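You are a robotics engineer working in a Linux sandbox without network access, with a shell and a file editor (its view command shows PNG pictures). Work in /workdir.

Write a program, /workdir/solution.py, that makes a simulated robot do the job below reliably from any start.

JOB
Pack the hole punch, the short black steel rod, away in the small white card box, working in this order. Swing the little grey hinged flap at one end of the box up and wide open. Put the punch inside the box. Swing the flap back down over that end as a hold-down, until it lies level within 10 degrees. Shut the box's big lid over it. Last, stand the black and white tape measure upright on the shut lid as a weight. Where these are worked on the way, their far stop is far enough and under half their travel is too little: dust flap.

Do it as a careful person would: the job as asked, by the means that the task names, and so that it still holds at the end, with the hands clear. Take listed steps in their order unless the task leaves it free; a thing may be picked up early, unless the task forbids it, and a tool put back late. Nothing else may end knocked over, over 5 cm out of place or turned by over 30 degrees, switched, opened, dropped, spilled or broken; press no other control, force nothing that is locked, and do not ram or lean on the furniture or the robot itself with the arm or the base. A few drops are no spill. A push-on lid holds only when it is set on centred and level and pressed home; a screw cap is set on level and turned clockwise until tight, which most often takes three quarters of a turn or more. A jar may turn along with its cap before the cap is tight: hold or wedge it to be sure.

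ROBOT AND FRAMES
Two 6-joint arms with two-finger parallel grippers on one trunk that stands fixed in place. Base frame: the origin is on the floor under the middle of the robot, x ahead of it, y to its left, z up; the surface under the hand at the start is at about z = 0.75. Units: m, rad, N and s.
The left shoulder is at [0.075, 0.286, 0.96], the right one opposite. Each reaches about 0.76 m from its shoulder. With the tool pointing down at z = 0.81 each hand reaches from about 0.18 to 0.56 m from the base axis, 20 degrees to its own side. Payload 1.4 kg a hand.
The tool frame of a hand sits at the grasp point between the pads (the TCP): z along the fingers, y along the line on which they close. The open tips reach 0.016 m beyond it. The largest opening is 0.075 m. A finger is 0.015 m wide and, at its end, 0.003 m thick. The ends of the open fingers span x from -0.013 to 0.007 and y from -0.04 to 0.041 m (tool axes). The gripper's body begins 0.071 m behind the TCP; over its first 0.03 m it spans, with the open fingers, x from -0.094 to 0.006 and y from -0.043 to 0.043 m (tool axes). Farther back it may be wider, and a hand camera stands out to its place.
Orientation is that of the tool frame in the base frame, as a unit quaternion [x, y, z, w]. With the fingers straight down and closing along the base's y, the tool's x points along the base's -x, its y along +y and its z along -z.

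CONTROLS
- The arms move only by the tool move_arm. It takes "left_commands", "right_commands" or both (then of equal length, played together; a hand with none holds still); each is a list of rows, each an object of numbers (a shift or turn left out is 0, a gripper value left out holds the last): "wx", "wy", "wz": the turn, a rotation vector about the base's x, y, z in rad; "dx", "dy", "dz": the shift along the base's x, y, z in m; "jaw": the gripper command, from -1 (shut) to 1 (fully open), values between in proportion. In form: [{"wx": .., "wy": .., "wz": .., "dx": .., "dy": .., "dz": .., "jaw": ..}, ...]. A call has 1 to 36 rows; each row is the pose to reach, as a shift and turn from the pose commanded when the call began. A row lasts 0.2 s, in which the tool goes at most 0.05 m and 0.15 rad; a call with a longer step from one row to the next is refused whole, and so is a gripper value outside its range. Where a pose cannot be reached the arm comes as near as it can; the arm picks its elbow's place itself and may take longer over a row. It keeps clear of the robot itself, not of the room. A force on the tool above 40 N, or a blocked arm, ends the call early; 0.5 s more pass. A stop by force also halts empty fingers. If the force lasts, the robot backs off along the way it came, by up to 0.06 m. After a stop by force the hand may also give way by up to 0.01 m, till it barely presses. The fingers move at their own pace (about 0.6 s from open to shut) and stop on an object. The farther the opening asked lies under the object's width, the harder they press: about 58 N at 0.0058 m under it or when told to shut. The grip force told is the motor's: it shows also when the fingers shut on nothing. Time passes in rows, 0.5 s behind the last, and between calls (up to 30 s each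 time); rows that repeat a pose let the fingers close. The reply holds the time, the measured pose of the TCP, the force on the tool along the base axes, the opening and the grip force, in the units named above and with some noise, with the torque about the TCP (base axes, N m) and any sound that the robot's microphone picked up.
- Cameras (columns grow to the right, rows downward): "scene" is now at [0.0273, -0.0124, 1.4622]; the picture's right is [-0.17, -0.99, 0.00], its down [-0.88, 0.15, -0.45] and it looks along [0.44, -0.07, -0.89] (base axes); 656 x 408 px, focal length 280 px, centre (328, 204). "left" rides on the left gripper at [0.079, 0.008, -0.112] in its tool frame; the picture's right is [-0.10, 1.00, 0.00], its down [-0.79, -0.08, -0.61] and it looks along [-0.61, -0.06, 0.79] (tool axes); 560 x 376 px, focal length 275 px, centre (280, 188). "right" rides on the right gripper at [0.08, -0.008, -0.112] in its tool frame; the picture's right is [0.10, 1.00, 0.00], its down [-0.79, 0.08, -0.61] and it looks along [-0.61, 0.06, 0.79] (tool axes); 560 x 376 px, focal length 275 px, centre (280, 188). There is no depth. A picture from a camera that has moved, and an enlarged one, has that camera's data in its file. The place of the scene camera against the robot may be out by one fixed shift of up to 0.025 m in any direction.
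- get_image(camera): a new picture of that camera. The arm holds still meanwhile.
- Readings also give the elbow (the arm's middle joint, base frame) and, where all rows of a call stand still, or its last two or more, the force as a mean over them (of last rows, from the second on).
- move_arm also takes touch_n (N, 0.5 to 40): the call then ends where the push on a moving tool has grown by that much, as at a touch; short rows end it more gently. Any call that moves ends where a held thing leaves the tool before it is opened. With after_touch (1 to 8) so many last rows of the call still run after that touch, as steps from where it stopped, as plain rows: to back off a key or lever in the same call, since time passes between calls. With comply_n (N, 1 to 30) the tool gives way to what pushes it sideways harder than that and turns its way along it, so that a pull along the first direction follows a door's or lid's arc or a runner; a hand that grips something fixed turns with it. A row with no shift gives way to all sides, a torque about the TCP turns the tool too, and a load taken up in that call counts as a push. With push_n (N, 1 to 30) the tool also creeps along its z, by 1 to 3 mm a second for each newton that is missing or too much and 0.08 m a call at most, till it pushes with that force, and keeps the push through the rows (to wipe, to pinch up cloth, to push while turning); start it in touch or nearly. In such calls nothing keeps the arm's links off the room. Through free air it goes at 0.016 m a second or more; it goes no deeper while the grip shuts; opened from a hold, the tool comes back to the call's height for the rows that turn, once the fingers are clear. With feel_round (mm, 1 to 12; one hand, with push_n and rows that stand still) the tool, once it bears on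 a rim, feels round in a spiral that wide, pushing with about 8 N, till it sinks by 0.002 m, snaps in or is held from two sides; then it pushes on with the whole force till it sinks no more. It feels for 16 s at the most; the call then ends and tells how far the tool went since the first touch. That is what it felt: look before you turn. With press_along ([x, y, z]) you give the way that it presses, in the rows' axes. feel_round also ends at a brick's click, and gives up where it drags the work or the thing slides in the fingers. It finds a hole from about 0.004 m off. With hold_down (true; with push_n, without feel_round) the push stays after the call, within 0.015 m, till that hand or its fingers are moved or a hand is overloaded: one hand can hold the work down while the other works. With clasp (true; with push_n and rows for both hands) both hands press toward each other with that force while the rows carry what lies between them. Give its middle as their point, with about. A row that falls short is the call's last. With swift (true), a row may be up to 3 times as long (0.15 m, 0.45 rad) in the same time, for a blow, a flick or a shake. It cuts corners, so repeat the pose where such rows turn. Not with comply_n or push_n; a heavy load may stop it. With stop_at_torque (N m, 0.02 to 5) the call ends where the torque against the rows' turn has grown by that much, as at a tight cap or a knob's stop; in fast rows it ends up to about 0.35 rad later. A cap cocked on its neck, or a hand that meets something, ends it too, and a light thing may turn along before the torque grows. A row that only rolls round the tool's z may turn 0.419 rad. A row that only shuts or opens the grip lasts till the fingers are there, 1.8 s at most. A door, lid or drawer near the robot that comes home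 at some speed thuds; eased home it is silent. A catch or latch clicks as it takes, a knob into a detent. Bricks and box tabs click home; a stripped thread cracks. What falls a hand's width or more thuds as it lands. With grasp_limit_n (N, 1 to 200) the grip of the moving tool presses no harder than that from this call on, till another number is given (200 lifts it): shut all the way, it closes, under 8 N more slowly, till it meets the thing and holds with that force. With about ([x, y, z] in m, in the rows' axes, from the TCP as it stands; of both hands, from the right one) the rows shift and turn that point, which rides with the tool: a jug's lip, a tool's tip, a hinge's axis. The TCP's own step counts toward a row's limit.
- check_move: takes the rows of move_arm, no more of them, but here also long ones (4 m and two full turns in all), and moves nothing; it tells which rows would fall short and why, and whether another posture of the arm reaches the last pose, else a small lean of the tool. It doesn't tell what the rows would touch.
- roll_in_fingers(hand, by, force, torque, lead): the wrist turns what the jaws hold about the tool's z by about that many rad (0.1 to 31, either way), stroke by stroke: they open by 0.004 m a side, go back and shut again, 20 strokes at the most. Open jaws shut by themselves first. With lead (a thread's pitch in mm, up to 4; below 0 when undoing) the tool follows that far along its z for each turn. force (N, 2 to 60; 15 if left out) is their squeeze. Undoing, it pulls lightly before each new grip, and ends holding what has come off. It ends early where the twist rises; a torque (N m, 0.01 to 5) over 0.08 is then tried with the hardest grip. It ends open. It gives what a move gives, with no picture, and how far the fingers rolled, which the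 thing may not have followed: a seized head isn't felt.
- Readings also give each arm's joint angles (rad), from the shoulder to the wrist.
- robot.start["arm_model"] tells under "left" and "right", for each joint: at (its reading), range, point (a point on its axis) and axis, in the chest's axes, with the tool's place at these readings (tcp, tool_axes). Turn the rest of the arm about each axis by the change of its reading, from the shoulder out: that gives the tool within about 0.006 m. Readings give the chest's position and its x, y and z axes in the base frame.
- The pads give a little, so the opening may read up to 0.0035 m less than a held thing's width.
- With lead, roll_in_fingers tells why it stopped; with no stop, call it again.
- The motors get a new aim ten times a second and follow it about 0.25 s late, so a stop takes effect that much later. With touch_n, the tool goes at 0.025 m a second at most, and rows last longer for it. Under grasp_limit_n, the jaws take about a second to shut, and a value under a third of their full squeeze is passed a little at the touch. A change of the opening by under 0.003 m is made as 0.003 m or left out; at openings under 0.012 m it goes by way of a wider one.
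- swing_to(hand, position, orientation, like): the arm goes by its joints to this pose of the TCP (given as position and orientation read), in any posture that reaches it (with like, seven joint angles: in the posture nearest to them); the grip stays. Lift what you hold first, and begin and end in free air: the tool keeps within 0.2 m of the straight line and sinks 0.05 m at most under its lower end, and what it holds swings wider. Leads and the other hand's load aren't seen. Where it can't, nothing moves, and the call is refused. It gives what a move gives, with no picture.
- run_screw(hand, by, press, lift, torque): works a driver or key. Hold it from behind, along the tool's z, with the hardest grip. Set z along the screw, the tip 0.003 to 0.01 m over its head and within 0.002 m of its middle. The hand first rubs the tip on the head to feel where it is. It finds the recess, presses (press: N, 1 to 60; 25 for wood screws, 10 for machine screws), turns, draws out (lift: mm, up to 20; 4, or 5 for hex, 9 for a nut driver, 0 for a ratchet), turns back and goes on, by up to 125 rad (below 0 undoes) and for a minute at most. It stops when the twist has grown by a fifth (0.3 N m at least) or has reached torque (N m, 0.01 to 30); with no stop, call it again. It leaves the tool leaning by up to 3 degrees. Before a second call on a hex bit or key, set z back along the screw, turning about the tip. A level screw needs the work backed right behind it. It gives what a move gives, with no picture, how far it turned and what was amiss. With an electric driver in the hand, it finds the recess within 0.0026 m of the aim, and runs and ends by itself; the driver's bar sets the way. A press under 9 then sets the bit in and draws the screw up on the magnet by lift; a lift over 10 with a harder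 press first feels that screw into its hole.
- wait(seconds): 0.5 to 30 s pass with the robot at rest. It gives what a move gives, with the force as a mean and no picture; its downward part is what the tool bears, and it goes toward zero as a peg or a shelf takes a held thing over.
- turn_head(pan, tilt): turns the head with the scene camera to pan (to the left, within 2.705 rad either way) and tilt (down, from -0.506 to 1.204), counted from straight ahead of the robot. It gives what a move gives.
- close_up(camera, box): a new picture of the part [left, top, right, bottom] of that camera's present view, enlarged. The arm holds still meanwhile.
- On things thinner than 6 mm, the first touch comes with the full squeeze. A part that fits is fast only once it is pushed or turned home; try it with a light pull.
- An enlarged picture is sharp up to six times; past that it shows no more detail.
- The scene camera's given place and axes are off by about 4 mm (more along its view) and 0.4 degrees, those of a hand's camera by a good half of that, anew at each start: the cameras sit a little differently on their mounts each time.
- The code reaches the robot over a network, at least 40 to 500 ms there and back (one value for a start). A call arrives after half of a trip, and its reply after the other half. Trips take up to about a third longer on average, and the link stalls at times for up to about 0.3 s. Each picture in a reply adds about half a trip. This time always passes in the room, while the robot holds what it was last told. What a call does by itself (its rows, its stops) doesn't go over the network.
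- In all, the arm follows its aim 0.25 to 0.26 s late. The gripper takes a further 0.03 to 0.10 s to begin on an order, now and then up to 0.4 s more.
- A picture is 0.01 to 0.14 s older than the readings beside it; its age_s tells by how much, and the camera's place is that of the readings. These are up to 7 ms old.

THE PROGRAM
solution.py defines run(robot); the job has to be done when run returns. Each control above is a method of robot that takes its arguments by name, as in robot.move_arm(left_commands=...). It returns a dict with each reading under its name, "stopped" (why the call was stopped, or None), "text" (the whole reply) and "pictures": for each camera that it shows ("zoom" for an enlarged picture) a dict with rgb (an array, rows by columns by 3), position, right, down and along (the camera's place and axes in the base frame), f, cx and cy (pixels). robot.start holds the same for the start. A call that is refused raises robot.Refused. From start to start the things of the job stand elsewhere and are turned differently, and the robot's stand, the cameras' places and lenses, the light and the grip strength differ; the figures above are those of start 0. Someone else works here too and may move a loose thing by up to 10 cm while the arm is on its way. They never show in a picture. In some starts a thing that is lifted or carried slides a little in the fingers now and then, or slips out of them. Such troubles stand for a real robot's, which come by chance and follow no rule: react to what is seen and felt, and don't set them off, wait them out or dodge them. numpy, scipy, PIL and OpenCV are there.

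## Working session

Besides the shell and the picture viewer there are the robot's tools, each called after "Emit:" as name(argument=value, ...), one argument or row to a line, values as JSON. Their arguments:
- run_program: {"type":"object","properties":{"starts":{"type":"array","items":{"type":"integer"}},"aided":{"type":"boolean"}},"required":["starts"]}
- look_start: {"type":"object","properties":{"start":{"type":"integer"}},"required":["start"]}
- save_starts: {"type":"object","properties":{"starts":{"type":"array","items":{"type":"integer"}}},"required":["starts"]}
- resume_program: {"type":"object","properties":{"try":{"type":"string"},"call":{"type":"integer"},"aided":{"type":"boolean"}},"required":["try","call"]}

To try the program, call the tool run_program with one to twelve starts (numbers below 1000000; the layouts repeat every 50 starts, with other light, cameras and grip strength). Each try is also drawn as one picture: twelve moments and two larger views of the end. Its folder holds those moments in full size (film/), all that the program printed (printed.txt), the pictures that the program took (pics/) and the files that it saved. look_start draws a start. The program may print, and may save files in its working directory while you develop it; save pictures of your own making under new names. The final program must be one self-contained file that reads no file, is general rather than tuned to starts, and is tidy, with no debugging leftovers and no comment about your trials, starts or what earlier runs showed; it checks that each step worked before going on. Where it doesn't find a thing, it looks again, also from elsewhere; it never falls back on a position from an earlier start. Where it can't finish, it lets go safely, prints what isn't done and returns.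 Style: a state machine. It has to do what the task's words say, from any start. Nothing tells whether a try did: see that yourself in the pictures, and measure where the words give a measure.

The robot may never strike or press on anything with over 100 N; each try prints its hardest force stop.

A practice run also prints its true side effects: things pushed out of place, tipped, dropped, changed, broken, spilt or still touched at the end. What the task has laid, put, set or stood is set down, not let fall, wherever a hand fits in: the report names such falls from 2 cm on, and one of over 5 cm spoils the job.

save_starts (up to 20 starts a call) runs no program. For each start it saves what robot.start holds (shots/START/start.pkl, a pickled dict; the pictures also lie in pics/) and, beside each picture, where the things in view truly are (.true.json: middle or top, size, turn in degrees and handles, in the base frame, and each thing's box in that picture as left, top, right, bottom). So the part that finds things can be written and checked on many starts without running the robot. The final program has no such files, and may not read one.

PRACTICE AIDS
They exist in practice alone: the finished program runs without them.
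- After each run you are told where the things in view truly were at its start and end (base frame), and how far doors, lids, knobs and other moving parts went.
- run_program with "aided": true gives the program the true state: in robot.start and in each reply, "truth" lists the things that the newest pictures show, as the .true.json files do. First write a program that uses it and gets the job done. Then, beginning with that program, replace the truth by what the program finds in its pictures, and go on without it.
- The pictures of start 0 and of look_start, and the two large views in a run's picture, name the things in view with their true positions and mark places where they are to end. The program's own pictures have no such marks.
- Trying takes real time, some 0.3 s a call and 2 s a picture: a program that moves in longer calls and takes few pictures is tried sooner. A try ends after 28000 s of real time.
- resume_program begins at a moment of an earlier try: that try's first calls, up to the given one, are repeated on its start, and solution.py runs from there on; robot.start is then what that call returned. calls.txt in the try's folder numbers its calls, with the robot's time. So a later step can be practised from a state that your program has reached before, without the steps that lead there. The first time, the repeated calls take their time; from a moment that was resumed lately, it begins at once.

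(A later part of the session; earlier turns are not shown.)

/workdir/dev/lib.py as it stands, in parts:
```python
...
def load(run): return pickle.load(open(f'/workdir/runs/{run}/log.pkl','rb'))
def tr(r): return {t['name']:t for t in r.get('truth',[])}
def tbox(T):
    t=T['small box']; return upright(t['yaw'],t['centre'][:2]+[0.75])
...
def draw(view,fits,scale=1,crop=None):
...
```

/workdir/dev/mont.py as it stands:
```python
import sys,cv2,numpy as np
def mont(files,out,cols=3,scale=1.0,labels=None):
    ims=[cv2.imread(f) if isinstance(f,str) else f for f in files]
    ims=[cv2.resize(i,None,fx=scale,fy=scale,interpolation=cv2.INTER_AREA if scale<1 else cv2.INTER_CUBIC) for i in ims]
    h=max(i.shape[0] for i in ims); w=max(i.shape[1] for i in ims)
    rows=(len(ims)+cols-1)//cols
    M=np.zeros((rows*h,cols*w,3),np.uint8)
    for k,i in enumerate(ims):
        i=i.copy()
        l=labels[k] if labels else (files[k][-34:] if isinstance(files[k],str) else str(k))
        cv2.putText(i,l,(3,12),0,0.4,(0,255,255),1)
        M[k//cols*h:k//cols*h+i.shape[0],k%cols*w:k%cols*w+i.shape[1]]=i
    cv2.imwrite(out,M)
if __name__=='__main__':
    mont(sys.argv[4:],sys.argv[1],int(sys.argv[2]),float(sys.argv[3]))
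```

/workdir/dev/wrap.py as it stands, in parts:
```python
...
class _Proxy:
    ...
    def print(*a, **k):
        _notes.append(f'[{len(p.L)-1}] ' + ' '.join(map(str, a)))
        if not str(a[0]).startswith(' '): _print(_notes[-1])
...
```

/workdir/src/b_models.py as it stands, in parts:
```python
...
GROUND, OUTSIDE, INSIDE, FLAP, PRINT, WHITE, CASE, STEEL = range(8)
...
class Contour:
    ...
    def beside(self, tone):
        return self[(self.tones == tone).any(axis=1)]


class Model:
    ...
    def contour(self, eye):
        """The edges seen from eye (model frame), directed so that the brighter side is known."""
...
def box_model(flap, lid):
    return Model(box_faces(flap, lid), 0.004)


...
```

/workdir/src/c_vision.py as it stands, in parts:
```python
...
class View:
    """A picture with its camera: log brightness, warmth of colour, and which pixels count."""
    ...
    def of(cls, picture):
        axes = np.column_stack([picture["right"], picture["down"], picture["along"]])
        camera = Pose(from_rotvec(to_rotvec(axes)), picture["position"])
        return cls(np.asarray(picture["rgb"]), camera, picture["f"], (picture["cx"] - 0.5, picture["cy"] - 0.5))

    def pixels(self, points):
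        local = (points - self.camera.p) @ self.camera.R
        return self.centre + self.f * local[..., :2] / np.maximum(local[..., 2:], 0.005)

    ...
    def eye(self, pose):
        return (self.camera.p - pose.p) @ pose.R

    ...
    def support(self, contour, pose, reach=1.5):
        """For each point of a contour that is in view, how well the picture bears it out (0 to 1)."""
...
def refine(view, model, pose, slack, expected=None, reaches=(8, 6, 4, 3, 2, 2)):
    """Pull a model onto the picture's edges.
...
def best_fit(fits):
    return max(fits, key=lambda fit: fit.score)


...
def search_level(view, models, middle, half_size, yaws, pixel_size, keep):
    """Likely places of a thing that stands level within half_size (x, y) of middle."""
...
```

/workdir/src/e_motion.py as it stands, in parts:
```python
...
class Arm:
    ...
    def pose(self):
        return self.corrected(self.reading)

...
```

```bash
cd /workdir && cat src/d_arm.py src/e_motion.py
```

```text
# ------------------------------------------------------------------ the arm and its gripper

WIDEST = 0.075
TIP = 0.016
DOWN = np.diag([-1.0, 1.0, -1.0])


class Linkage:
    """Closed-form kinematics of one arm, in the angles heading, shoulder, elbow, pitch, sway and roll."""

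    def __init__(self, model, chest):
        used = [0, 1, 3, 4, 5, 6]
        points, axes = np.array(model["point"])[used] + chest, np.array(model["axis"])[used]
        tool = Pose(from_rotvec(to_rotvec(np.transpose(model["tool_axes"]))), np.add(model["tcp"], chest))
        wrist = points[5] + axes[5] * ((points[4] - points[5]) @ axes[5])
        self.wrist_in_tool = tool.inverse()(wrist)
        self.base = np.r_[points[0, :2], points[1, 2]]
        self.offset = np.linalg.norm(points[1] - self.base)
        self.lengths = np.linalg.norm(np.diff([*points[1:4], wrist], axis=0), axis=1)
        angles = self.angles(tool)
        across = turn(Z, np.degrees(angles[0])) @ Y
        senses = np.sign(np.sum(axes * [Z, across, across, across, np.cross(across, tool.R[:, 2]), tool.R[:, 2]], 1))
        ends = np.array(model["range"])[used] - np.array(model["at"])[used, None]
        self.low, self.high = np.sort(angles[:, None] + senses[:, None] * ends, axis=1).T
        self.low[2] = max(self.low[2], 0.25)

    def angles(self, pose):
        """The posture for a tool pose; beyond reach, the elbow comes out straight."""
        upper, fore, hand = self.lengths
        wrist = pose(self.wrist_in_tool) - self.base
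        heading = np.arctan2(wrist[1], wrist[0])
        cos, sin = np.cos(heading), np.sin(heading)
        axes = np.array([[cos, sin, 0], [-sin, cos, 0], [0, 0, 1]]) @ pose.R
        dip = np.arctan2(axes[0, 2], axes[2, 2]) % (2 * np.pi)
        out = np.hypot(wrist[0], wrist[1]) - self.offset - hand * np.sin(dip)
        up = wrist[2] - hand * np.cos(dip)
        elbow = np.arccos(np.clip((out ** 2 + up ** 2 - upper ** 2 - fore ** 2) / (2 * upper * fore), -1, 1))
        shoulder = np.arctan2(out, up) - np.arctan2(fore * np.sin(elbow), upper + fore * np.cos(elbow))
        return np.array([heading, shoulder, elbow, dip - shoulder - elbow,
                         -np.arcsin(np.clip(axes[1, 2], -1, 1)), np.arctan2(axes[1, 0], axes[1, 1])])

    def pose(self, angles):
        heading, *bends, sway, roll = angles
        dips = np.cumsum(bends)
        plane = from_rotvec(heading * Z)
        wrist = self.base + plane @ (self.offset + self.lengths @ np.sin(dips), 0, self.lengths @ np.cos(dips))
        R = plane @ Rotation.from_euler("YXZ", (dips[-1], sway, roll)).as_matrix()
        return Pose(R, wrist - R @ self.wrist_in_tool)

    def leeway(self, pose):
        """How far the nearest joint is from its end at this pose; negative when out of reach."""
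        angles = self.angles(pose)
        room = np.minimum(angles - self.low, self.high - angles)
        return (room * (1, 1, 0.5, 1, 1, 1) - (0, 0, 0, 0, 0.3, 0)).min()


def pointing(heading, lean=0.0, sway=0.0):
    """Tool orientation: fingers down, camera behind, tipped ahead by lean and to the left by sway (degrees)."""
    return turn(Z, heading) @ turn(X, sway) @ turn(Y, -lean) @ DOWN


def block(xs, ys, zs):
    return np.array(list(product(xs, ys, zs)), float)


@lru_cache(maxsize=None)
def gripper_parts(gap):
    """Corners of convex pieces that enclose the gripper, in the tool frame."""
    parts = []
    sections = [(TIP, -0.008, 0.003), (-0.014, -0.036, 0.010), (-0.040, -0.064, 0.021),
                (-0.054, -0.094, 0.028), (-0.078, -0.094, 0.029)]
    for side in (1, -1):
        slices = [block((0.007, back), (side * gap / 2, side * (gap / 2 + thick)), (z,)) for z, back, thick in sections]
        parts += [np.vstack(slices[:2]), np.vstack(slices[1:3]), np.vstack(slices[2:])]
    return parts + [block((-0.094, 0.006), (-0.047, 0.047), (-0.068, -0.101)),
                    block((-0.080, -0.008), (-0.036, 0.036), (-0.101, -0.200)),
                    block((-0.020, 0.080), (-0.014, 0.014), (-0.115, -0.130)),
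                    block((0.068, 0.104), (-0.022, 0.022), (-0.104, -0.140))]


@lru_cache(maxsize=None)
def gripper_planes(gap):
    """Directions, and how far each piece of the gripper extends along each."""
    ways = np.unique(np.round(unit(np.array([w for w in product(range(-2, 3), repeat=3) if any(w)], float)), 6), axis=0)
    ways = np.vstack([ways, unit(block((0,), (1, -1), (0.23, 0.42)))]).astype(np.float32)
    return ways, np.array([(part @ ways.T).max(axis=0) for part in gripper_parts(gap)], np.float32)


def clearance(tool, gap, points, enough=0.03):
    """Distance from the gripper to the nearest of some points, up to enough."""
    local = ((points - tool.p) @ tool.R).astype(np.float32)
    local = local[(np.abs(local - (0.005, 0, -0.092)) < np.add((0.1, gap / 2 + 0.047, 0.108), enough)).all(axis=1)]
    if not len(local):
        return enough
    ways, extents = gripper_planes(round(gap, 3))
    along = ways @ local.T
    return min(enough, *(float((along - extent[:, None]).max(axis=0).min()) for extent in extents))


def surface_points(faces, spacing=0.006):
    """Points along the edges of faces, and sparser ones across them."""
    points = []
    for corners, *_ in faces:
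        corners = np.array(corners, float)
        middle = corners.mean(axis=0)
        for scale, step in ((1, spacing), (0.7, 3 * spacing), (0.35, 3 * spacing)):
            ring = middle + scale * (corners - middle)
            for a, b in zip(ring, np.roll(ring, -1, axis=0)):
                points.append(np.linspace(a, b, int(np.linalg.norm(b - a) / step) + 1, endpoint=False))
    return np.vstack(points)


@lru_cache(maxsize=None)
def box_points(flap, lid):
    return surface_points([face for face in box_faces(flap, lid) if face[1] != PRINT])


# ------------------------------------------------------------------ moving and looking

TRAVEL, CAREFUL, CREEP = 0.18, 0.07, 0.03
SAFE_Z = TABLE_Z + 0.20


class Setback(Exception):
    """A step did not go as planned."""


class Link:
    """The robot, with its newest readings."""

    def __init__(self, robot):
        self.robot, self.readings = robot, robot.start

    def call(self, control, **arguments):
        try:
            reply = getattr(self.robot, control)(**arguments)
        except self.robot.Refused as refusal:
            raise Setback(f"{control} was refused: {refusal}") from refusal
        if "left_position" in reply:
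            self.readings = reply
        return reply


class Arm:
    """One arm.  Poses are true ones: the readings' error, as last seen, is taken out."""

    def __init__(self, link, side, rest):
        self.link, self.side, self.rest = link, side, rest
        start = link.robot.start
        self.linkage = Linkage(start["arm_model"][side], start["chest position"])
        self.command = self.reading
        self.skew, self.shift = np.zeros(3), np.zeros(3)
        self.trim = np.zeros(3)

    @property
    def reading(self):
        readings = self.link.readings
        return Pose(Rotation.from_quat(readings[f"{self.side}_orientation"]).as_matrix(),
                    readings[f"{self.side}_position"])

    @property
    def gap(self):
        return self.link.readings[f"{self.side}_finger_gap"]

    @property
    def pose(self):
        return self.corrected(self.reading)

    @property
    def aim(self):
        return self.corrected(self.command.shifted(-self.trim))

    def plane(self, pose):
        """The axes of the arm's own upright plane, in which its skew stays about the same."""
        return from_rotvec(self.linkage.angles(pose)[0] * Z)

    def corrected(self, pose):
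        return Pose(from_rotvec(self.plane(pose) @ self.skew) @ pose.R, pose.p + self.shift)

    def as_command(self, pose):
        return Pose(from_rotvec(-self.plane(pose) @ self.skew) @ pose.R, pose.p - self.shift + self.trim)

    def learn(self, true_pose):
        """Take note of where the tool truly is."""
        self.shift = true_pose.p - self.reading.p
        self.skew = to_rotvec(true_pose.R @ self.reading.R.T) @ self.plane(self.reading)

    def send(self, commands, gap=None, **options):
        """Play commanded poses, one to a row.  Gives the reason if the arm stopped early."""
        for first in range(0, len(commands), 24):
            batch, rows = commands[first:first + 24], []
            for pose in batch:
                change = np.r_[pose.p - self.command.p, to_rotvec(pose.R @ self.command.R.T)]
                rows.append(dict(zip(("dx", "dy", "dz", "wx", "wy", "wz"), change.tolist())))
                if gap is not None:
                    rows[-1]["jaw"] = float(np.clip(2 * gap / WIDEST - 1, -1, 1))
            reply = self.link.call("move_arm", **{f"{self.side}_commands": rows}, **options)
            reason = reply["stopped"] or next((key for key in reply if "out of reach" in key), None)
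            self.command = self.reading if reason else batch[-1]
            if reason:
                self.trim = np.zeros(3)
                return reason
        return None

    def steps(self, path, speed):
        """Rows that pass along a path of true poses at an even speed."""
        poses = [self.command] + [self.as_command(pose) for pose in path]
        lengths = [max(np.divide(a.apart(b), (0.2 * speed, min(0.12, speed)))) + 1e-6 for a, b in zip(poses, poses[1:])]
        marks = np.r_[0, np.cumsum(lengths)]
        places = np.interp(np.linspace(0, marks[-1], int(marks[-1]) + 2)[1:-1], marks, np.arange(len(poses)))
        return [poses[int(k)].towards(poses[int(k) + 1], k % 1) for k in places] + [poses[-1]]

    def follow(self, path, speed=CAREFUL, gap=None):
        reason = self.send(self.steps(path, speed), gap)
        if reason:
            raise Setback(f"the {self.side} arm stopped: {reason}")

    def settle(self, target, within=0.002):
        """Work off the lag of the soft joints, in free air."""
        for _ in range(3):
            lag = target.p - self.pose.p
            if np.linalg.norm(lag) < within:
                break
            self.trim = np.clip(self.trim + 0.8 * lag, -0.015, 0.015)
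            self.follow([target])

    def set_gap(self, gap, **options):
        self.send([self.command] * 4, gap, **options)

    def raised(self, pose, height):
        """The pose with its TCP at least at this height, tipped outwards as far as the wrist needs."""
        place, across = np.r_[pose.p[:2], max(pose.p[2], height)], self.plane(pose) @ Y
        options = [Pose(turn(across, -lean) @ pose.R, place) for lean in range(0, 62, 2)]
        return max(options, key=lambda option: min(self.linkage.leeway(option), 0.15))

    def travel(self, goal, gap=None, height=SAFE_Z):
        """Go up, across above everything on the table, and down to the goal."""
        def column(pose):
            return [self.raised(pose, z) for z in np.linspace(pose.p[2], height + TIP, 5)[1:]]

        up, down = column(self.aim), column(goal)[::-1]
        first, last = self.linkage.angles(up[-1]), self.linkage.angles(down[0])
        across = [self.raised(self.linkage.pose(angles), height + TIP) for angles in np.linspace(first, last, 12)]
        self.follow(up + across + down + [goal], TRAVEL, gap)

    def park(self):
        if self.aim.apart(self.rest)[0] > 0.04:
            self.travel(self.rest)

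    def look(self):
        """A picture from the hand's camera, with the gripper left out."""
        view = View.of(self.link.call("get_image", camera=self.side)["pictures"][self.side])
        view.camera = self.pose @ self.reading.inverse() @ view.camera
        for part in gripper_parts(round(self.gap, 3))[:7]:
            view.hide(self.pose(part))
        return view

    def align(self, model, pose, reach=0.045):
        """See a thing whose pose is known, and learn from it where the tool truly is."""
        fit = search_near(self.look(), model, pose, (0.03, 0.03, 0.02, 4, 4, 8), reach)
        print('  align', self.side, (1000 * (fit.pose.p - pose.p)).round(1), np.degrees(to_rotvec(fit.pose.R @ pose.R.T)).round(1), round(fit.score, 2), round(fit.seen, 2))
        self.learn(pose @ fit.pose.inverse() @ self.pose)
        return fit


class Head:
    """The head camera, turned to the table."""

    def __init__(self, link):
        self.link, self.overview, self.height_error = link, None, 0.0

    def view_of(self, picture):
        view = View.of(picture)
        view.camera = view.camera.shifted(-self.height_error * Z)
        return view

    def turn(self, pan, tilt):
        self.link.call("turn_head", pan=pan, tilt=tilt)

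    def look(self):
        self.overview = self.view_of(self.link.call("get_image", camera="scene")["pictures"]["scene"])
        return self.overview

    def close_up(self, point, radius):
        size = np.array(self.overview.grey.shape[::-1])
        half = np.clip(radius * self.overview.f / self.overview.depth(point), 34, size[1] / 2) * size / size[1]
        middle = np.clip(self.overview.pixels(point), half, size - half)
        box = [int(n) for n in np.r_[middle - half, middle + half]]
        return self.view_of(self.link.call("close_up", camera="scene", box=box)["pictures"]["zoom"])
```

```bash
cd /workdir && cat dev/exp2.py dev/wrap.py dev/lib.py dev/tl.py dev/lv.py dev/build.sh dev/tab.py
```

```text
def tip_pose(R, place, gap=0.0, finger=0):
    return Pose(R, place - R @ (0, finger * (gap / 2 + 0.0015), TIP))
def run(robot):
    link = Link(robot); head = Head(link)
    L = Arm(link, 'left', Pose(pointing(50, 10), (0.19, 0.48, 1.02))); Rt = Arm(link, 'right', Pose(pointing(-10, 10), (0.21, -0.35, 1.03)))
    L.park(); Rt.park(); head.turn(0, 1.05)
    LEVEL = (0.04, 0.04, 0.02, 0.3, 0.3, 20)
    head.look()
    def find(model, step, near):
        zv = head.close_up(near + model.centre[2] * Z, model.radius + 0.03)
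        c = search_level(zv, [model], near, (0.03, 0.03), range(0, 360, step), model.radius / 45, 4)
        f = best_fit(refine(zv, m, p, LEVEL) for m, p in c)
        print(' found', f.pose.p, f.pose.yaw, f.score)
        return f.pose
    T = {t['name']: t for t in robot.start['truth']}
    p = find(box_model(0, 110), 8, np.array(T['small box']['centre'][:2] + [0.75])); head.height_error = p.p[2] - TABLE_Z
    lev = lambda p, z=0: upright(p.yaw, [*p.p[:2], TABLE_Z + z])
    box = lev(p)
    def peek(): head.close_up(box((0, 0, 0.07)), 0.13)
    def over(A, h, m, gap):
        R = box.R @ pointing(h, 5)
        A.travel(A.raised(Pose(R, box((0, 0.01, 0.2)) - 0.02 * R[:, 0]), 0.97), gap); A.align(m, box)
    hooks = [(95, 30, -40), (80, 40, -40), (65, 50, -40)]
    h = max(hooks, key=lambda h: L.linkage.leeway(box @ tip_pose(pointing(*h), np.array([0.05, 0.01, 0.04]), WIDEST, 1)))
    R = pointing(*h)
    at = lambda *p: box @ tip_pose(R, np.array(p), WIDEST, 1)
    over(L, h[0], box_model(0, 110), WIDEST)
    L.follow([at(0.01, -0.02, 0.17), at(0.015, -0.01, RIM + 0.025)], TRAVEL); L.align(box_model(0, 110), box)
    L.follow([at(0.022, 0.01, RIM + 0.005)]); L.settle(at(0.022, 0.01, RIM + 0.005))
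    L.follow([at(0.036, 0.01, RIM - 0.022), at(0.053, 0.01, RIM - 0.022)], CREEP)
    L.follow([at(0.055, 0.01, RIM + 0.015)], CREEP)
    L.follow([at(0.056, 0.01, RIM + 0.045)], CREEP)
    L.park(); box = lev(find(box_model(60, 110), 8, box.p))
    st = lambda a, r: box @ flap_frame(a) @ tip_pose(pointing(90, 40, -90), np.array([-r, 0.008, 0]))
    A = max((L, Rt), key=lambda a: min(a.linkage.leeway(st(t, 0.013)) for t in (50, 90, 135)))
    over(A, 90, box_model(60, 110), 0.028)
    A.follow([st(60, 0.13), st(60, 0.055)], TRAVEL); A.align(box_model(60, 110), box)
    A.follow([st(60, 0.042)]); A.settle(st(60, 0.042))
    A.follow([st(60, 0.013)], CREEP); A.set_gap(0.004); A.look()
    for a in (80, 100, 120, 135):
        A.follow([st(a - 10, 0.013), st(a, 0.013)], 0.05)
    A.look(); A.set_gap(0.02); A.follow([st(130, 0.05)]); A.park()
    box = lev(find(box_model(125, 110), 8, box.p))
    # punch
    punch = lev(find(PUNCH, 10, np.array(T['hole punch']['centre'])), 0.0058)
    g = lambda z: punch @ tip_pose(pointing(0, 20), np.array([-0.003, 0, z - 0.0058]))
    Rt.travel(g(0.06), 0.04); Rt.align(PUNCH, punch)
    Rt.follow([g(0.025)]); Rt.align(PUNCH, punch, 0.015); Rt.follow([g(0.02)]); Rt.settle(g(0.02))
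    print(' touch', Rt.send(Rt.steps([g(-0.008)], 0.015), touch_n=4), (punch.inverse() @ Rt.pose)((0, 0, TIP)) + [0, 0, 0.0058])
    Rt.look()
    Rt.follow([Rt.pose.shifted(0.002 * Z)]); Rt.set_gap(0.0); Rt.look()
    Rt.follow([g(0.04)]); Rt.look()
    over(Rt, 180, box_model(125, 110), None)
    pl = lambda z: box @ tip_pose(pointing(180, 20, -6), np.array([0.003, 0, z]))
    Rt.follow([pl(0.17), pl(0.09)]); Rt.align(box_model(125, 110), box); Rt.follow([pl(0.075)]); Rt.settle(pl(0.075))
    Rt.follow([pl(0.008)], CREEP); Rt.look(); Rt.set_gap(0.022); Rt.follow([pl(0.1)]); Rt.look(); Rt.park()
    box = lev(find(box_model(125, 110), 8, box.p))
    over(A, 90, box_model(125, 110), 0.028)
    A.follow([st(125, 0.13), st(125, 0.055)], TRAVEL); A.align(box_model(125, 110), box)
    A.follow([st(125, 0.042)]); A.settle(st(125, 0.042))
    A.follow([st(125, 0.013)], CREEP); A.set_gap(0.004)
    for a in (105, 85, 65, 45):
        A.follow([st(a + 10, 0.013), st(a, 0.013)], 0.05)
    A.set_gap(0.018); A.follow([st(50, 0.055)]); A.look()
    R = pointing(90, 40); at = lambda *p: box @ tip_pose(R, np.array(p))
    A.follow([at(0.06, 0.005, RIM + 0.055)], gap=0.0); A.align(box_model(50, 110), box)
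    A.follow([at(0.066, 0.005, RIM + 0.03)])
    for a in (50, 30, 15, 5, -5, -15):
        A.follow([at(*flap_frame(a)((-0.022, 0.005, 0.005)))], CREEP)
    A.follow([at(0.04, 0, RIM + 0.05)]); A.look(); A.park()
    box = lev(find(box_model(0, 110), 8, box.p))
    R = pointing(90, 15, 0)
    arc = lambda a, r, x=0: lid_frame(a)((x, -r, 0))
    A = max((L, Rt), key=lambda a: a.linkage.leeway(at(0.0, 0.1, 0.18)))
    over(A, 90, box_model(0, 110), 0.0)
    A.follow([at(0.0, 0.1, 0.18), at(0.0, 0.1, 0.13)])
    for a in (110, 95, 80, 65, 50, 35, 20, 10, 3, -3):
        A.follow([at(*arc(a, 0.075))], CREEP)
        if a in (20,): A.look()
    A.follow([at(0.0, 0, RIM + 0.1)]); A.look()
    A.park(); peek()


import pickle as _pickle, time as _time
_run = run
class _Proxy:
    def __init__(s, r):
        s._r = r; s.start = r.start; s.Refused = r.Refused; s.L = [('start', {}, r.start)]
    def __getattr__(s, n):
        def f(**kw):
            r = getattr(s._r, n)(**kw); s.L.append((n, kw, r)); return r
        return f
_notes = []
_print = print
def run(robot):
    global print
    p = _Proxy(robot)
    def print(*a, **k):
        _notes.append(f'[{len(p.L)-1}] ' + ' '.join(map(str, a)))
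        if not str(a[0]).startswith(' '): _print(_notes[-1])
    try: _run(p)
    finally:
        _pickle.dump(p.L, open('log.pkl', 'wb')); open('notes.txt', 'w').write('\n'.join(_notes) + '\n')
import glob,sys,pickle,json,time,os
os.environ.setdefault('OMP_NUM_THREADS','1');os.environ.setdefault('OPENBLAS_NUM_THREADS','1')
sys.path.insert(0,'/workdir/dev')
for f in sorted(glob.glob('/workdir/src/[a-y]_*.py')): exec(compile(open(f).read(),f,'exec'))
from mont import mont
np.set_printoptions(suppress=True,linewidth=200,precision=4)
def load(run): return pickle.load(open(f'/workdir/runs/{run}/log.pkl','rb'))
def tr(r): return {t['name']:t for t in r.get('truth',[])}
def tbox(T):
    t=T['small box']; return upright(t['yaw'],t['centre'][:2]+[0.75])
def ttape(T):
    t=T['tape measure']; return upright(t['yaw'],t['centre'][:2]+[t['foot_top_z'][0]])
def draw(view,fits,scale=1,crop=None):
    im=cv2.resize(np.ascontiguousarray(view.rgb[...,::-1]).astype(np.uint8),None,fx=scale,fy=scale,interpolation=cv2.INTER_CUBIC)
    m=cv2.resize(view.usable,None,fx=scale,fy=scale)==0; im[m]=im[m]*0.7+np.array([50,0,0])
    allp=[]
    for model,pose in fits:
        c=model.contour(view.eye(pose)); px,n=view.outline(c,pose); allp.append(px)
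        for p,k in zip(px,c.kinds):
            cv2.circle(im,tuple(np.round(((np.clip(p,-999,2000)+.5)*scale-.5)*4).astype(int).tolist()),4,[(0,0,255),(0,255,0),(255,0,255),(255,128,0)][k],-1,cv2.LINE_AA,2)
    if crop:
        a=np.vstack(allp); c=(a.min(0)+a.max(0))/2*scale
        im=cv2.getRectSubPix(im,(crop,crop),tuple(map(float,c)))
    return im
from lib import *
run=sys.argv[1]; L=load(run); lo,hi=(int(sys.argv[2]),int(sys.argv[3])) if len(sys.argv)>2 else (0,9999)
notes=open(f'/workdir/runs/{run}/notes.txt').read().splitlines()
cmd={h:np.array(L[0][2][h+'_position']) for h in('left','right')}; last={}
for i,(n,kw,r) in enumerate(L):
    T=tr(r); s=''
    for k,f in (('small box',lambda t:(t['centre'],t.get('yaw'),t.get('tilt'))),('dust flap',lambda t:t['now']),('box lid',lambda t:t['now']),('hole punch',lambda t:(t['centre'],t.get('yaw'),t.get('tilt'))),('tape measure',lambda t:(t['centre'],t.get('yaw'),t.get('tilt')))):
        if k in T and last.get(k)!=f(T[k]): last[k]=f(T[k]); s+=f' {k.split()[-1]}={last[k]}'.replace(', ',',')
    o=f'{i} {n} {kw.get("camera","")}'
    if n=='move_arm':
        h='left' if 'left_commands' in kw else 'right'; row=kw[h+'_commands'][-1]; cmd[h]=cmd[h]+[row['dx'],row['dy'],row['dz']]
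        p=np.array(r[h+'_position'])
        ex={k:v for k,v in r.items() if k not in L[0][2] and 'allow a turn' not in k and 'mean force' not in k and k!='truth'}
        o=f"{i} {h[0]} t{r['clock']} n{len(kw[h+'_commands'])} {p.round(3).tolist()} e{((p-cmd[h])*1000).round().astype(int).tolist()} F{np.round(r[h+'_force']).astype(int).tolist()} g{r[h+'_finger_gap']*1000:.1f}/{r[h+'_grip_force']:.0f} {r['stopped'] or ''} {ex or ''}".replace(', ',',')
        if r['stopped'] or any('out of reach' in k for k in r): cmd[h]=p
    if lo<=i<=hi:
        if n=='move_arm' or s: print(o+s)
        for t in notes:
            if t.startswith(f'[{i}]'): print('  ',t)
import sys,pickle; sys.path.insert(0,'/workdir/dev')
from mont import mont
run,out,cols,scale=sys.argv[1:5]
L=pickle.load(open(f'/workdir/runs/{run}/log.pkl','rb'))
idx=[int(a) for a in sys.argv[5:]] or [i for i,(n,k,r) in enumerate(L) if i and r.get('pictures')]
mont([list(L[i][2]['pictures'].values())[0]['rgb'][...,::-1] for i in idx],out,int(cols),float(scale),[f'{i}' for i in idx])
#!/bin/bash
cd /workdir; cat src/[a-y]_*.py "$@" dev/wrap.py > solution.py; python3 -m py_compile solution.py
import json,glob,pickle,os,numpy as np
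def truth(s):
    T={}
    for f in glob.glob(f'/workdir/shots/{s}/pics/*.true.json'):
        for t in json.load(open(f))['things']: T[t['name']]=t
    return T
if __name__=='__main__':
  for s in sorted(int(x) for x in os.listdir('shots')):
    T=truth(s)
    g=lambda n,k:T.get(n,{}).get(k)
    print(s,'box',g('small box','centre'),g('small box','yaw'),g('small box','size'),'flap',g('dust flap','now'),'lid',g('box lid','now'),'| punch',g('hole punch','centre'),g('hole punch','yaw'),'| tape',g('tape measure','centre'),g('tape measure','yaw'),g('tape measure','tilt'))
    print('      ',[(n,t.get('centre')) for n,t in T.items() if n not in('small box','dust flap','box lid','hole punch','tape measure','small white box')])
```

```bash
cd /workdir && python3 dev/lv.py 008_start14 dev/m1.png 5 0.68 && python3 -c "
import sys; sys.path.insert(0,'dev')
from lib import *
L=load('008_start14')
print(json.dumps(L[0][2]['truth'])[:3500])
"
```

```text
[{"name": "dust flap", "centre": [0.368, -0.088, 0.812], "moves": "turns", "axis": [0.99, -0.1, 0.0], "pivot": [0.365, -0.104, 0.812], "now": -0.0, "shut_open": [-5.0, 130.0]}, {"name": "hole punch", "centre": [0.382, -0.227, 0.756], "size": [0.017, 0.015, 0.095], "yaw": 0.0, "tilt": 88, "foot_top_z": [0.744, 0.768]}, {"name": "small white box", "top": [0.372, -0.034, 0.753], "size": [0.13, 0.08], "yaw": -96.0}, {"name": "box lid", "centre": [0.436, -0.041, 0.86], "handles": [[0.447, -0.042, 0.897]], "moves": "turns", "axis": [0.1, 0.99, 0.0], "pivot": [0.417, -0.039, 0.812], "now": 110.0, "shut_open": [0.0, 150.0]}, {"name": "tape measure", "centre": [0.401, 0.314, 0.783], "size": [0.072, 0.032, 0.067], "yaw": 161.0, "tilt": 1, "foot_top_z": [0.75, 0.817]}, {"name": "small box", "centre": [0.372, -0.034, 0.781], "size": [0.14, 0.09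, 0.062], "yaw": -96.0, "tilt": 0, "foot_top_z": [0.75, 0.812]}, {"name": "wrist strap tab", "centre": [0.55, 0.057, 0.753], "size": [0.047, 0.027, 0.006], "yaw": -90.0, "tilt": 0, "foot_top_z": [0.75, 0.756]}, {"name": "strap end", "centre": [0.55, 0.024, 0.752], "moves": "turns", "axis": [-1.0, 0.0, 0.0], "pivot": [0.55, 0.036, 0.752], "now": 0.0, "shut_open": [-70.0, 70.0]}, {"name": "marking pen", "centre": [0.313, 0.4, 0.755], "size": [0.011, 0.009, 0.135], "yaw": -90.0, "tilt": 90, "foot_top_z": [0.75, 0.759]}, {"name": "new wrist strap", "centre": [0.55, -0.066, 0.752], "corners": [[0.558, -0.137, 0.752], [0.552, 0.012, 0.752], [0.548, 0.012, 0.752], [0.542, -0.137, 0.752]], "top_z": 0.752}, {"name": "polish sponge", "centre": [0.555, -0.34, 0.766], "corners": [[0.588, -0.383, 0.753], [0.582, -0.293, 0.753], [0.522, -0.297, 0.753], [0.528, -0.387, 0.767]], "top_z": 0.782}]
```

View /workdir/dev/m1.png

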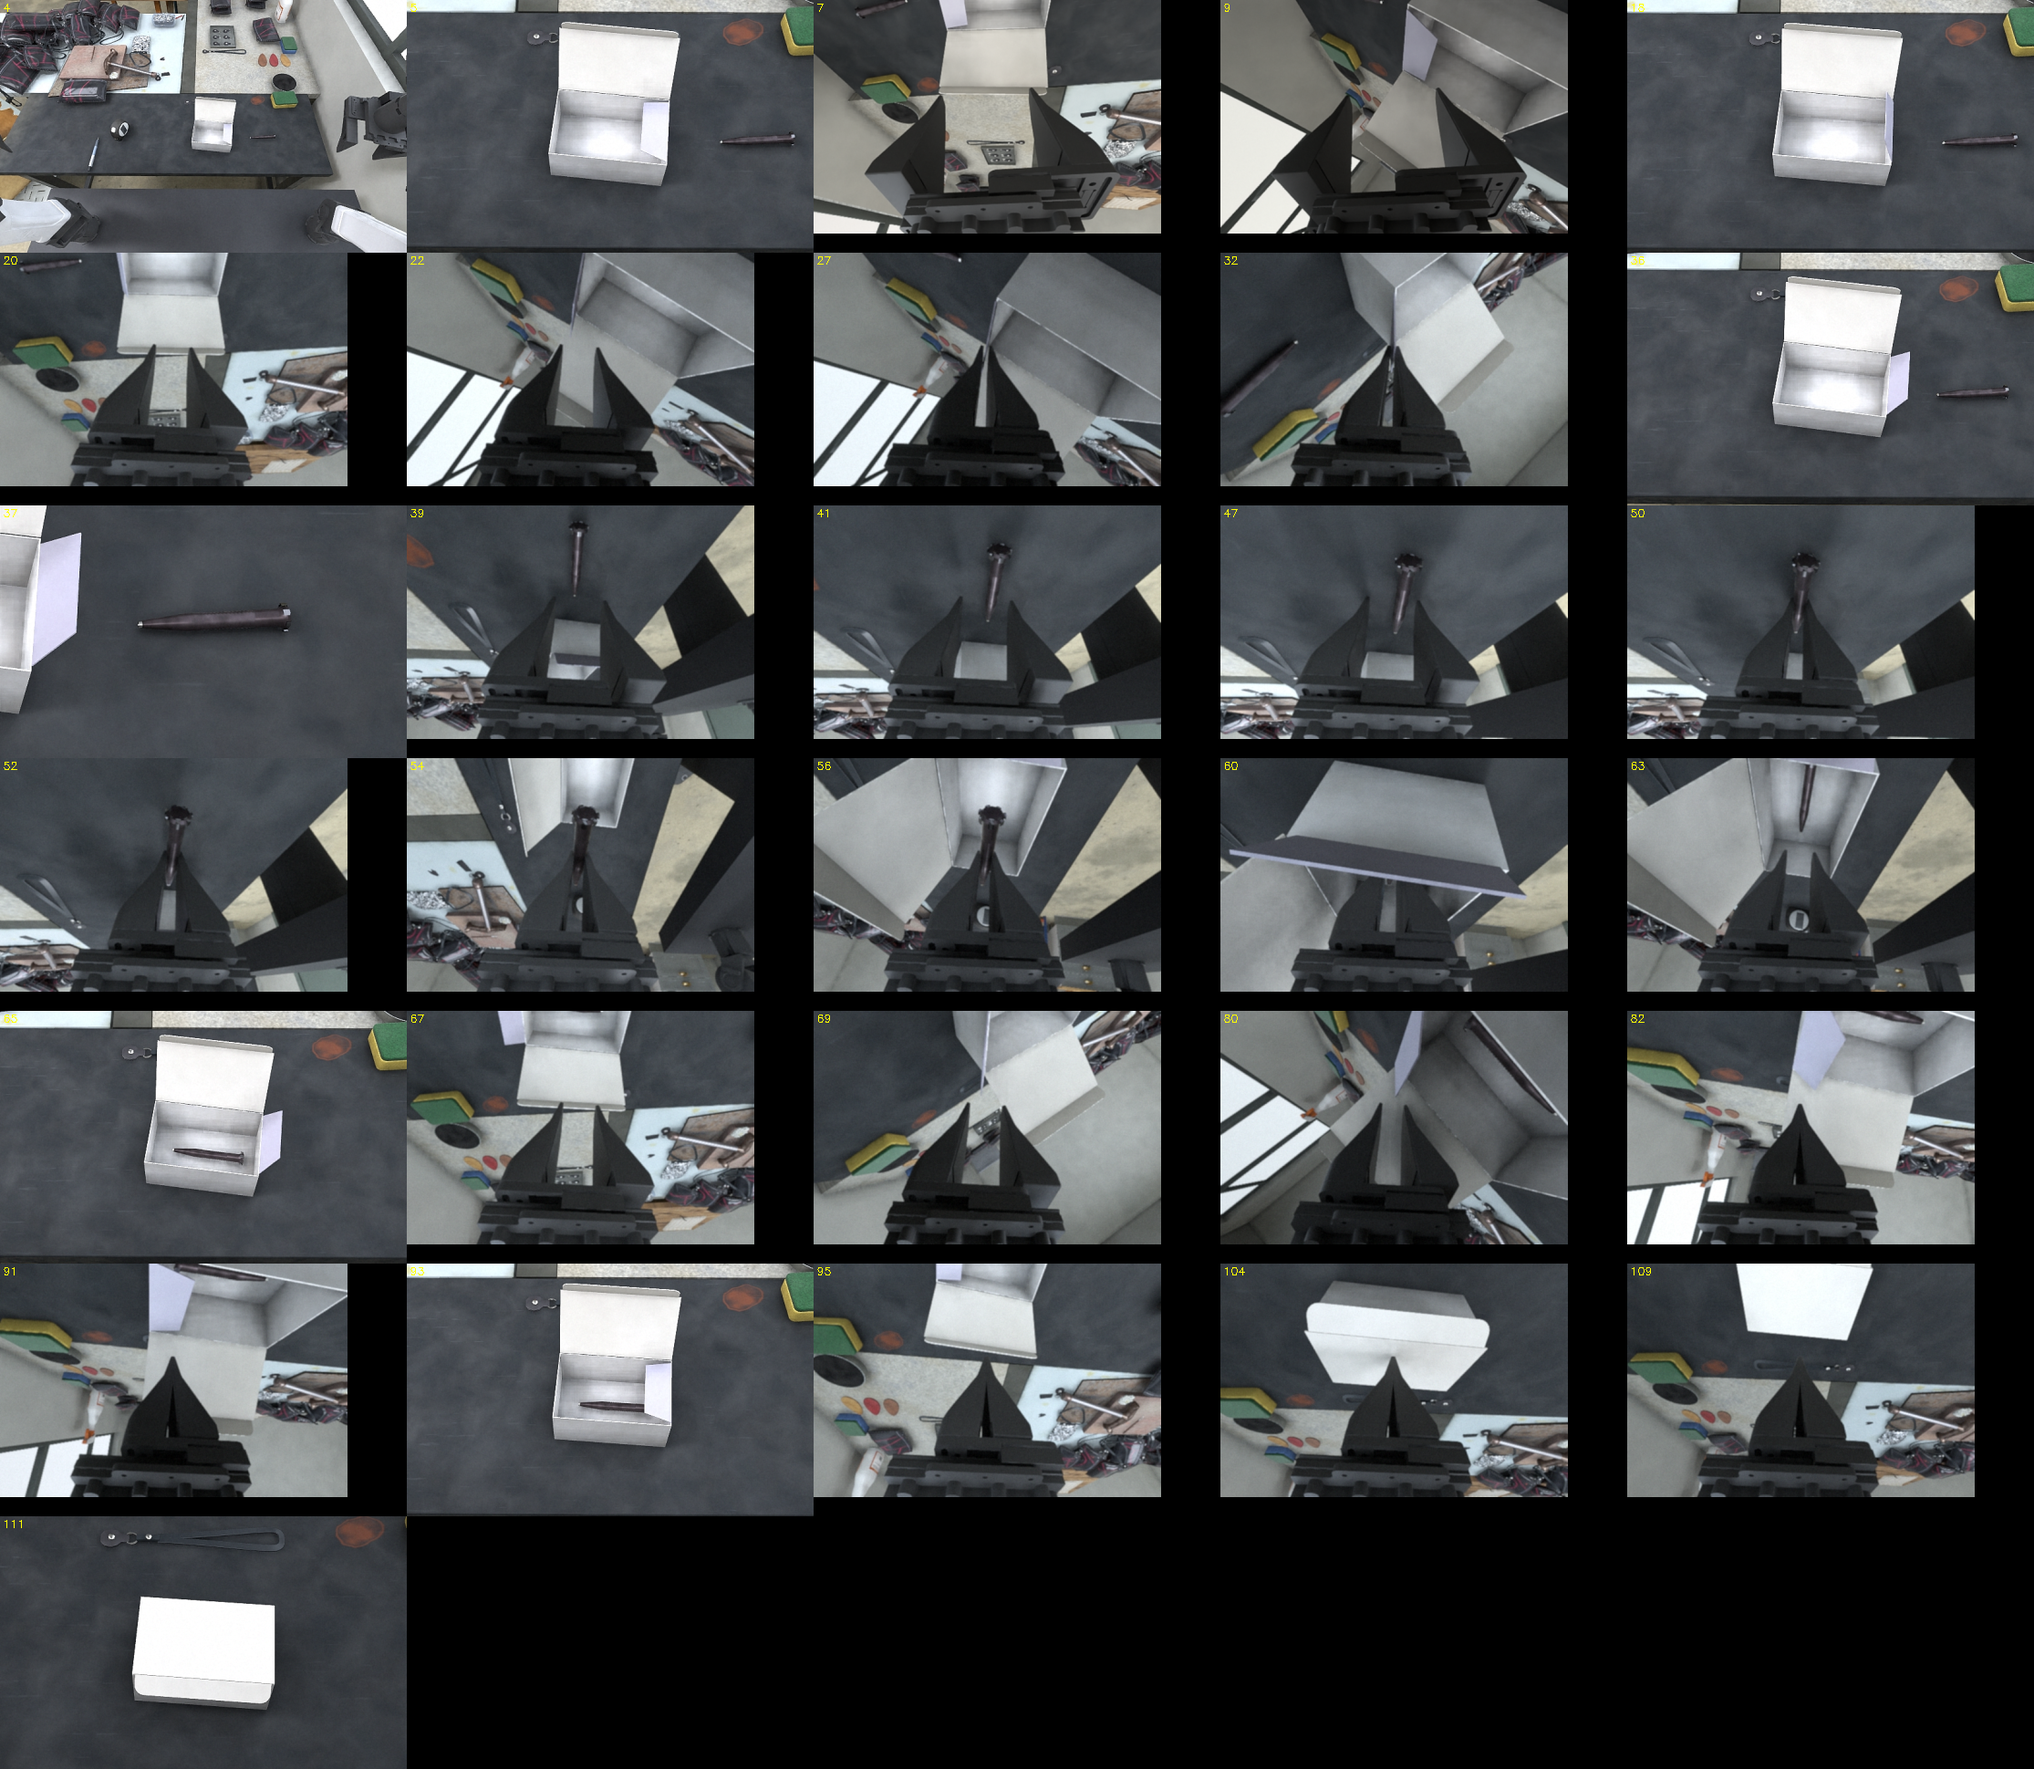

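```bash
cd /workdir && cat > dev/t5.py <<'E'
from lib import *
import matplotlib
E
python3 -c "import matplotlib" 2>&1; cat > dev/t5.py <<'E'
from lib import *
ims=[]
for run in ['007_start14','008_start14','008_start34','006_start3','006_start9','006_start26']:
    L=load(run)
    for i,(n,kw,r) in enumerate(L):
        if n!='close_up' or kw['camera']!='scene': continue
        T=tr(r)
        if 'small box' not in T or 'box lid' not in T: continue
        v=View.of(r['pictures']['zoom']); box=tbox(T); lid=round(T['box lid']['now']); flap=T.get('dust flap',{}).get('now')
        m=box_model(None,lid)
        c=search_level(v,[m],box.p,(0.03,0.03),[box.yaw],m.radius/45,2)
        f=best_fit(refine(v,m,p,(0.04,0.04,0.02,0.3,0.3,20),None,(12,8,6,4,3,2,2)) for m,p in c)
        if f.seen<0.8: continue
        t0=time.time()
        A=np.arange(-5,131,5); S=[];C=[]
        rgb=np.log(v.rgb.astype(np.float32)+15); blue=cv2.GaussianBlur(rgb[...,2]-rgb[...,1],(0,0),1)
        for a in A:
            mm=box_model(int(a),lid); ct=mm.contour(v.eye(f.pose)).beside(FLAP); s=v.support(ct,f.pose,1.5); S.append((s-0.45).sum())
        S=np.array(S); o=np.argsort(-S)
        far=[S[k] for k in o if abs(A[k]-A[o[0]])>15][0]
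        print(run,i,'f',round(v.f),'lid',lid,'flap',flap,'sc',round(f.score,2),'est',A[o[:3]],S[o[:3]].round(1),'far',round(far,1),round(time.time()-t0,2))
        if flap is not None:
            im=draw(v,[(box_model(round(flap),lid),f.pose)],2); c=v.pixels(f.pose((0.06,0,0.07)))*2
            ims.append(cv2.getRectSubPix(im,(400,400),tuple(map(float,c))))
mont(ims[:20],'dev/m1.png',5,1)
E
python3 dev/t5.py
```

```text
Traceback (most recent call last):
  File "<string>", line 1, in <module>
    import matplotlib
ModuleNotFoundError: No module named 'matplotlib'
007_start14 5 f 1004 lid 110 flap -0.0 sc 0.98 est [ 0 -5  5] [28.6 28.4 28.4] far 22.8 0.09
007_start14 13 f 1144 lid 110 flap 0.1 sc 0.67 est [85 80  5] [22.4 22.  20.9] far 20.9 0.02
007_start14 25 f 1144 lid 110 flap 68.6 sc 0.98 est [65 70 60] [27.9 27.7 20.3] far 10.8 0.02
007_start14 44 f 1144 lid 113 flap -3.3 sc 0.87 est [-5  0  5] [28.6 28.6 27.6] far 12.0 0.09
007_start14 52 f 1144 lid 111 flap -3.4 sc 0.98 est [ 0 -5  5] [28.6 28.6 26.7] far 8.5 0.09
008_start14 5 f 957 lid 110 flap -0.0 sc 0.98 est [ 0 -5  5] [28.4 28.4 28.3] far 23.2 0.02
008_start14 18 f 959 lid 110 flap 68.7 sc 0.97 est [70 65 85] [28.9 27.7 26. ] far 12.1 0.02
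008_start14 36 f 924 lid 110 flap 130.0 sc 0.92 est [130  80 125] [27.7 17.9 15.6] far 17.9 0.02
008_start14 65 f 930 lid 110 flap 130.0 sc 0.95 est [130  80 125] [27.8 17.9 14.5] far 17.9 0.02
008_start14 93 f 963 lid 112 flap -5.0 sc 0.99 est [-5  0 80] [29.1 29.  27.6] far 27.6 0.08
008_start14 111 f 1150 lid 0 flap -5.0 sc 0.85 est [80 85 40] [33.9 31.5 14.6] far 14.6 0.09
008_start34 5 f 980 lid 110 flap -0.0 sc 0.95 est [ 5  0 -5] [29.3 28.9 28.8] far 14.1 0.02
008_start34 16 f 980 lid 110 flap 60.3 sc 0.94 est [60 55 80] [27.9 27.6 24.4] far 24.4 0.02
008_start34 36 f 949 lid 110 flap 128.3 sc 0.93 est [130 125  80] [28.3 28.1 23.3] far 23.3 0.02
008_start34 64 f 952 lid 110 flap 128.3 sc 0.92 est [130 125  80] [27.8 27.6 22.6] far 22.6 0.02
008_start34 91 f 981 lid 110 flap -5.0 sc 0.88 est [-5  0  5] [29.2 29.1 27.9] far 23.9 0.02
008_start34 109 f 1172 lid 0 flap -5.0 sc 0.85 est [80 75 85] [31.6 16.7 16.5] far 15.3 0.02
006_start3 5 f 1107 lid 110 flap -0.0 sc 0.84 est [ 5  0 -5] [30.  29.7 29.5] far 19.9 0.02
006_start3 8 f 690 lid 110 flap -0.0 sc 0.79 est [85 95 20] [41.  32.1 27.7] far 27.7 0.02
006_start3 9 f 690 lid 110 flap -0.0 sc 0.83 est [85 10 20] [41.  33.  32.9] far 33.0 0.02
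006_start9 5 f 1186 lid 110 flap -0.0 sc 0.98 est [-5  0  5] [37.2 29.1 27.9] far 13.8 0.02
006_start9 8 f 742 lid 110 flap -0.0 sc 0.96 est [-5  5  0] [37.1 29.4 29. ] far 26.8 0.02
006_start9 9 f 742 lid 110 flap -0.0 sc 0.96 est [-5  5  0] [24.2 17.6 17.2] far 13.8 0.02
006_start26 5 f 1174 lid 110 flap -0.0 sc 0.92 est [ 0  5 -5] [26.3 26.2 24.1] far 21.4 0.02
006_start26 8 f 734 lid 110 flap -0.0 sc 0.88 est [105   0   5] [27.  23.6 23.5] far 23.6 0.02
006_start26 9 f 734 lid 110 flap -0.0 sc 0.89 est [105  -5   0] [27.1 24.1 23.9] far 24.1 0.02
```

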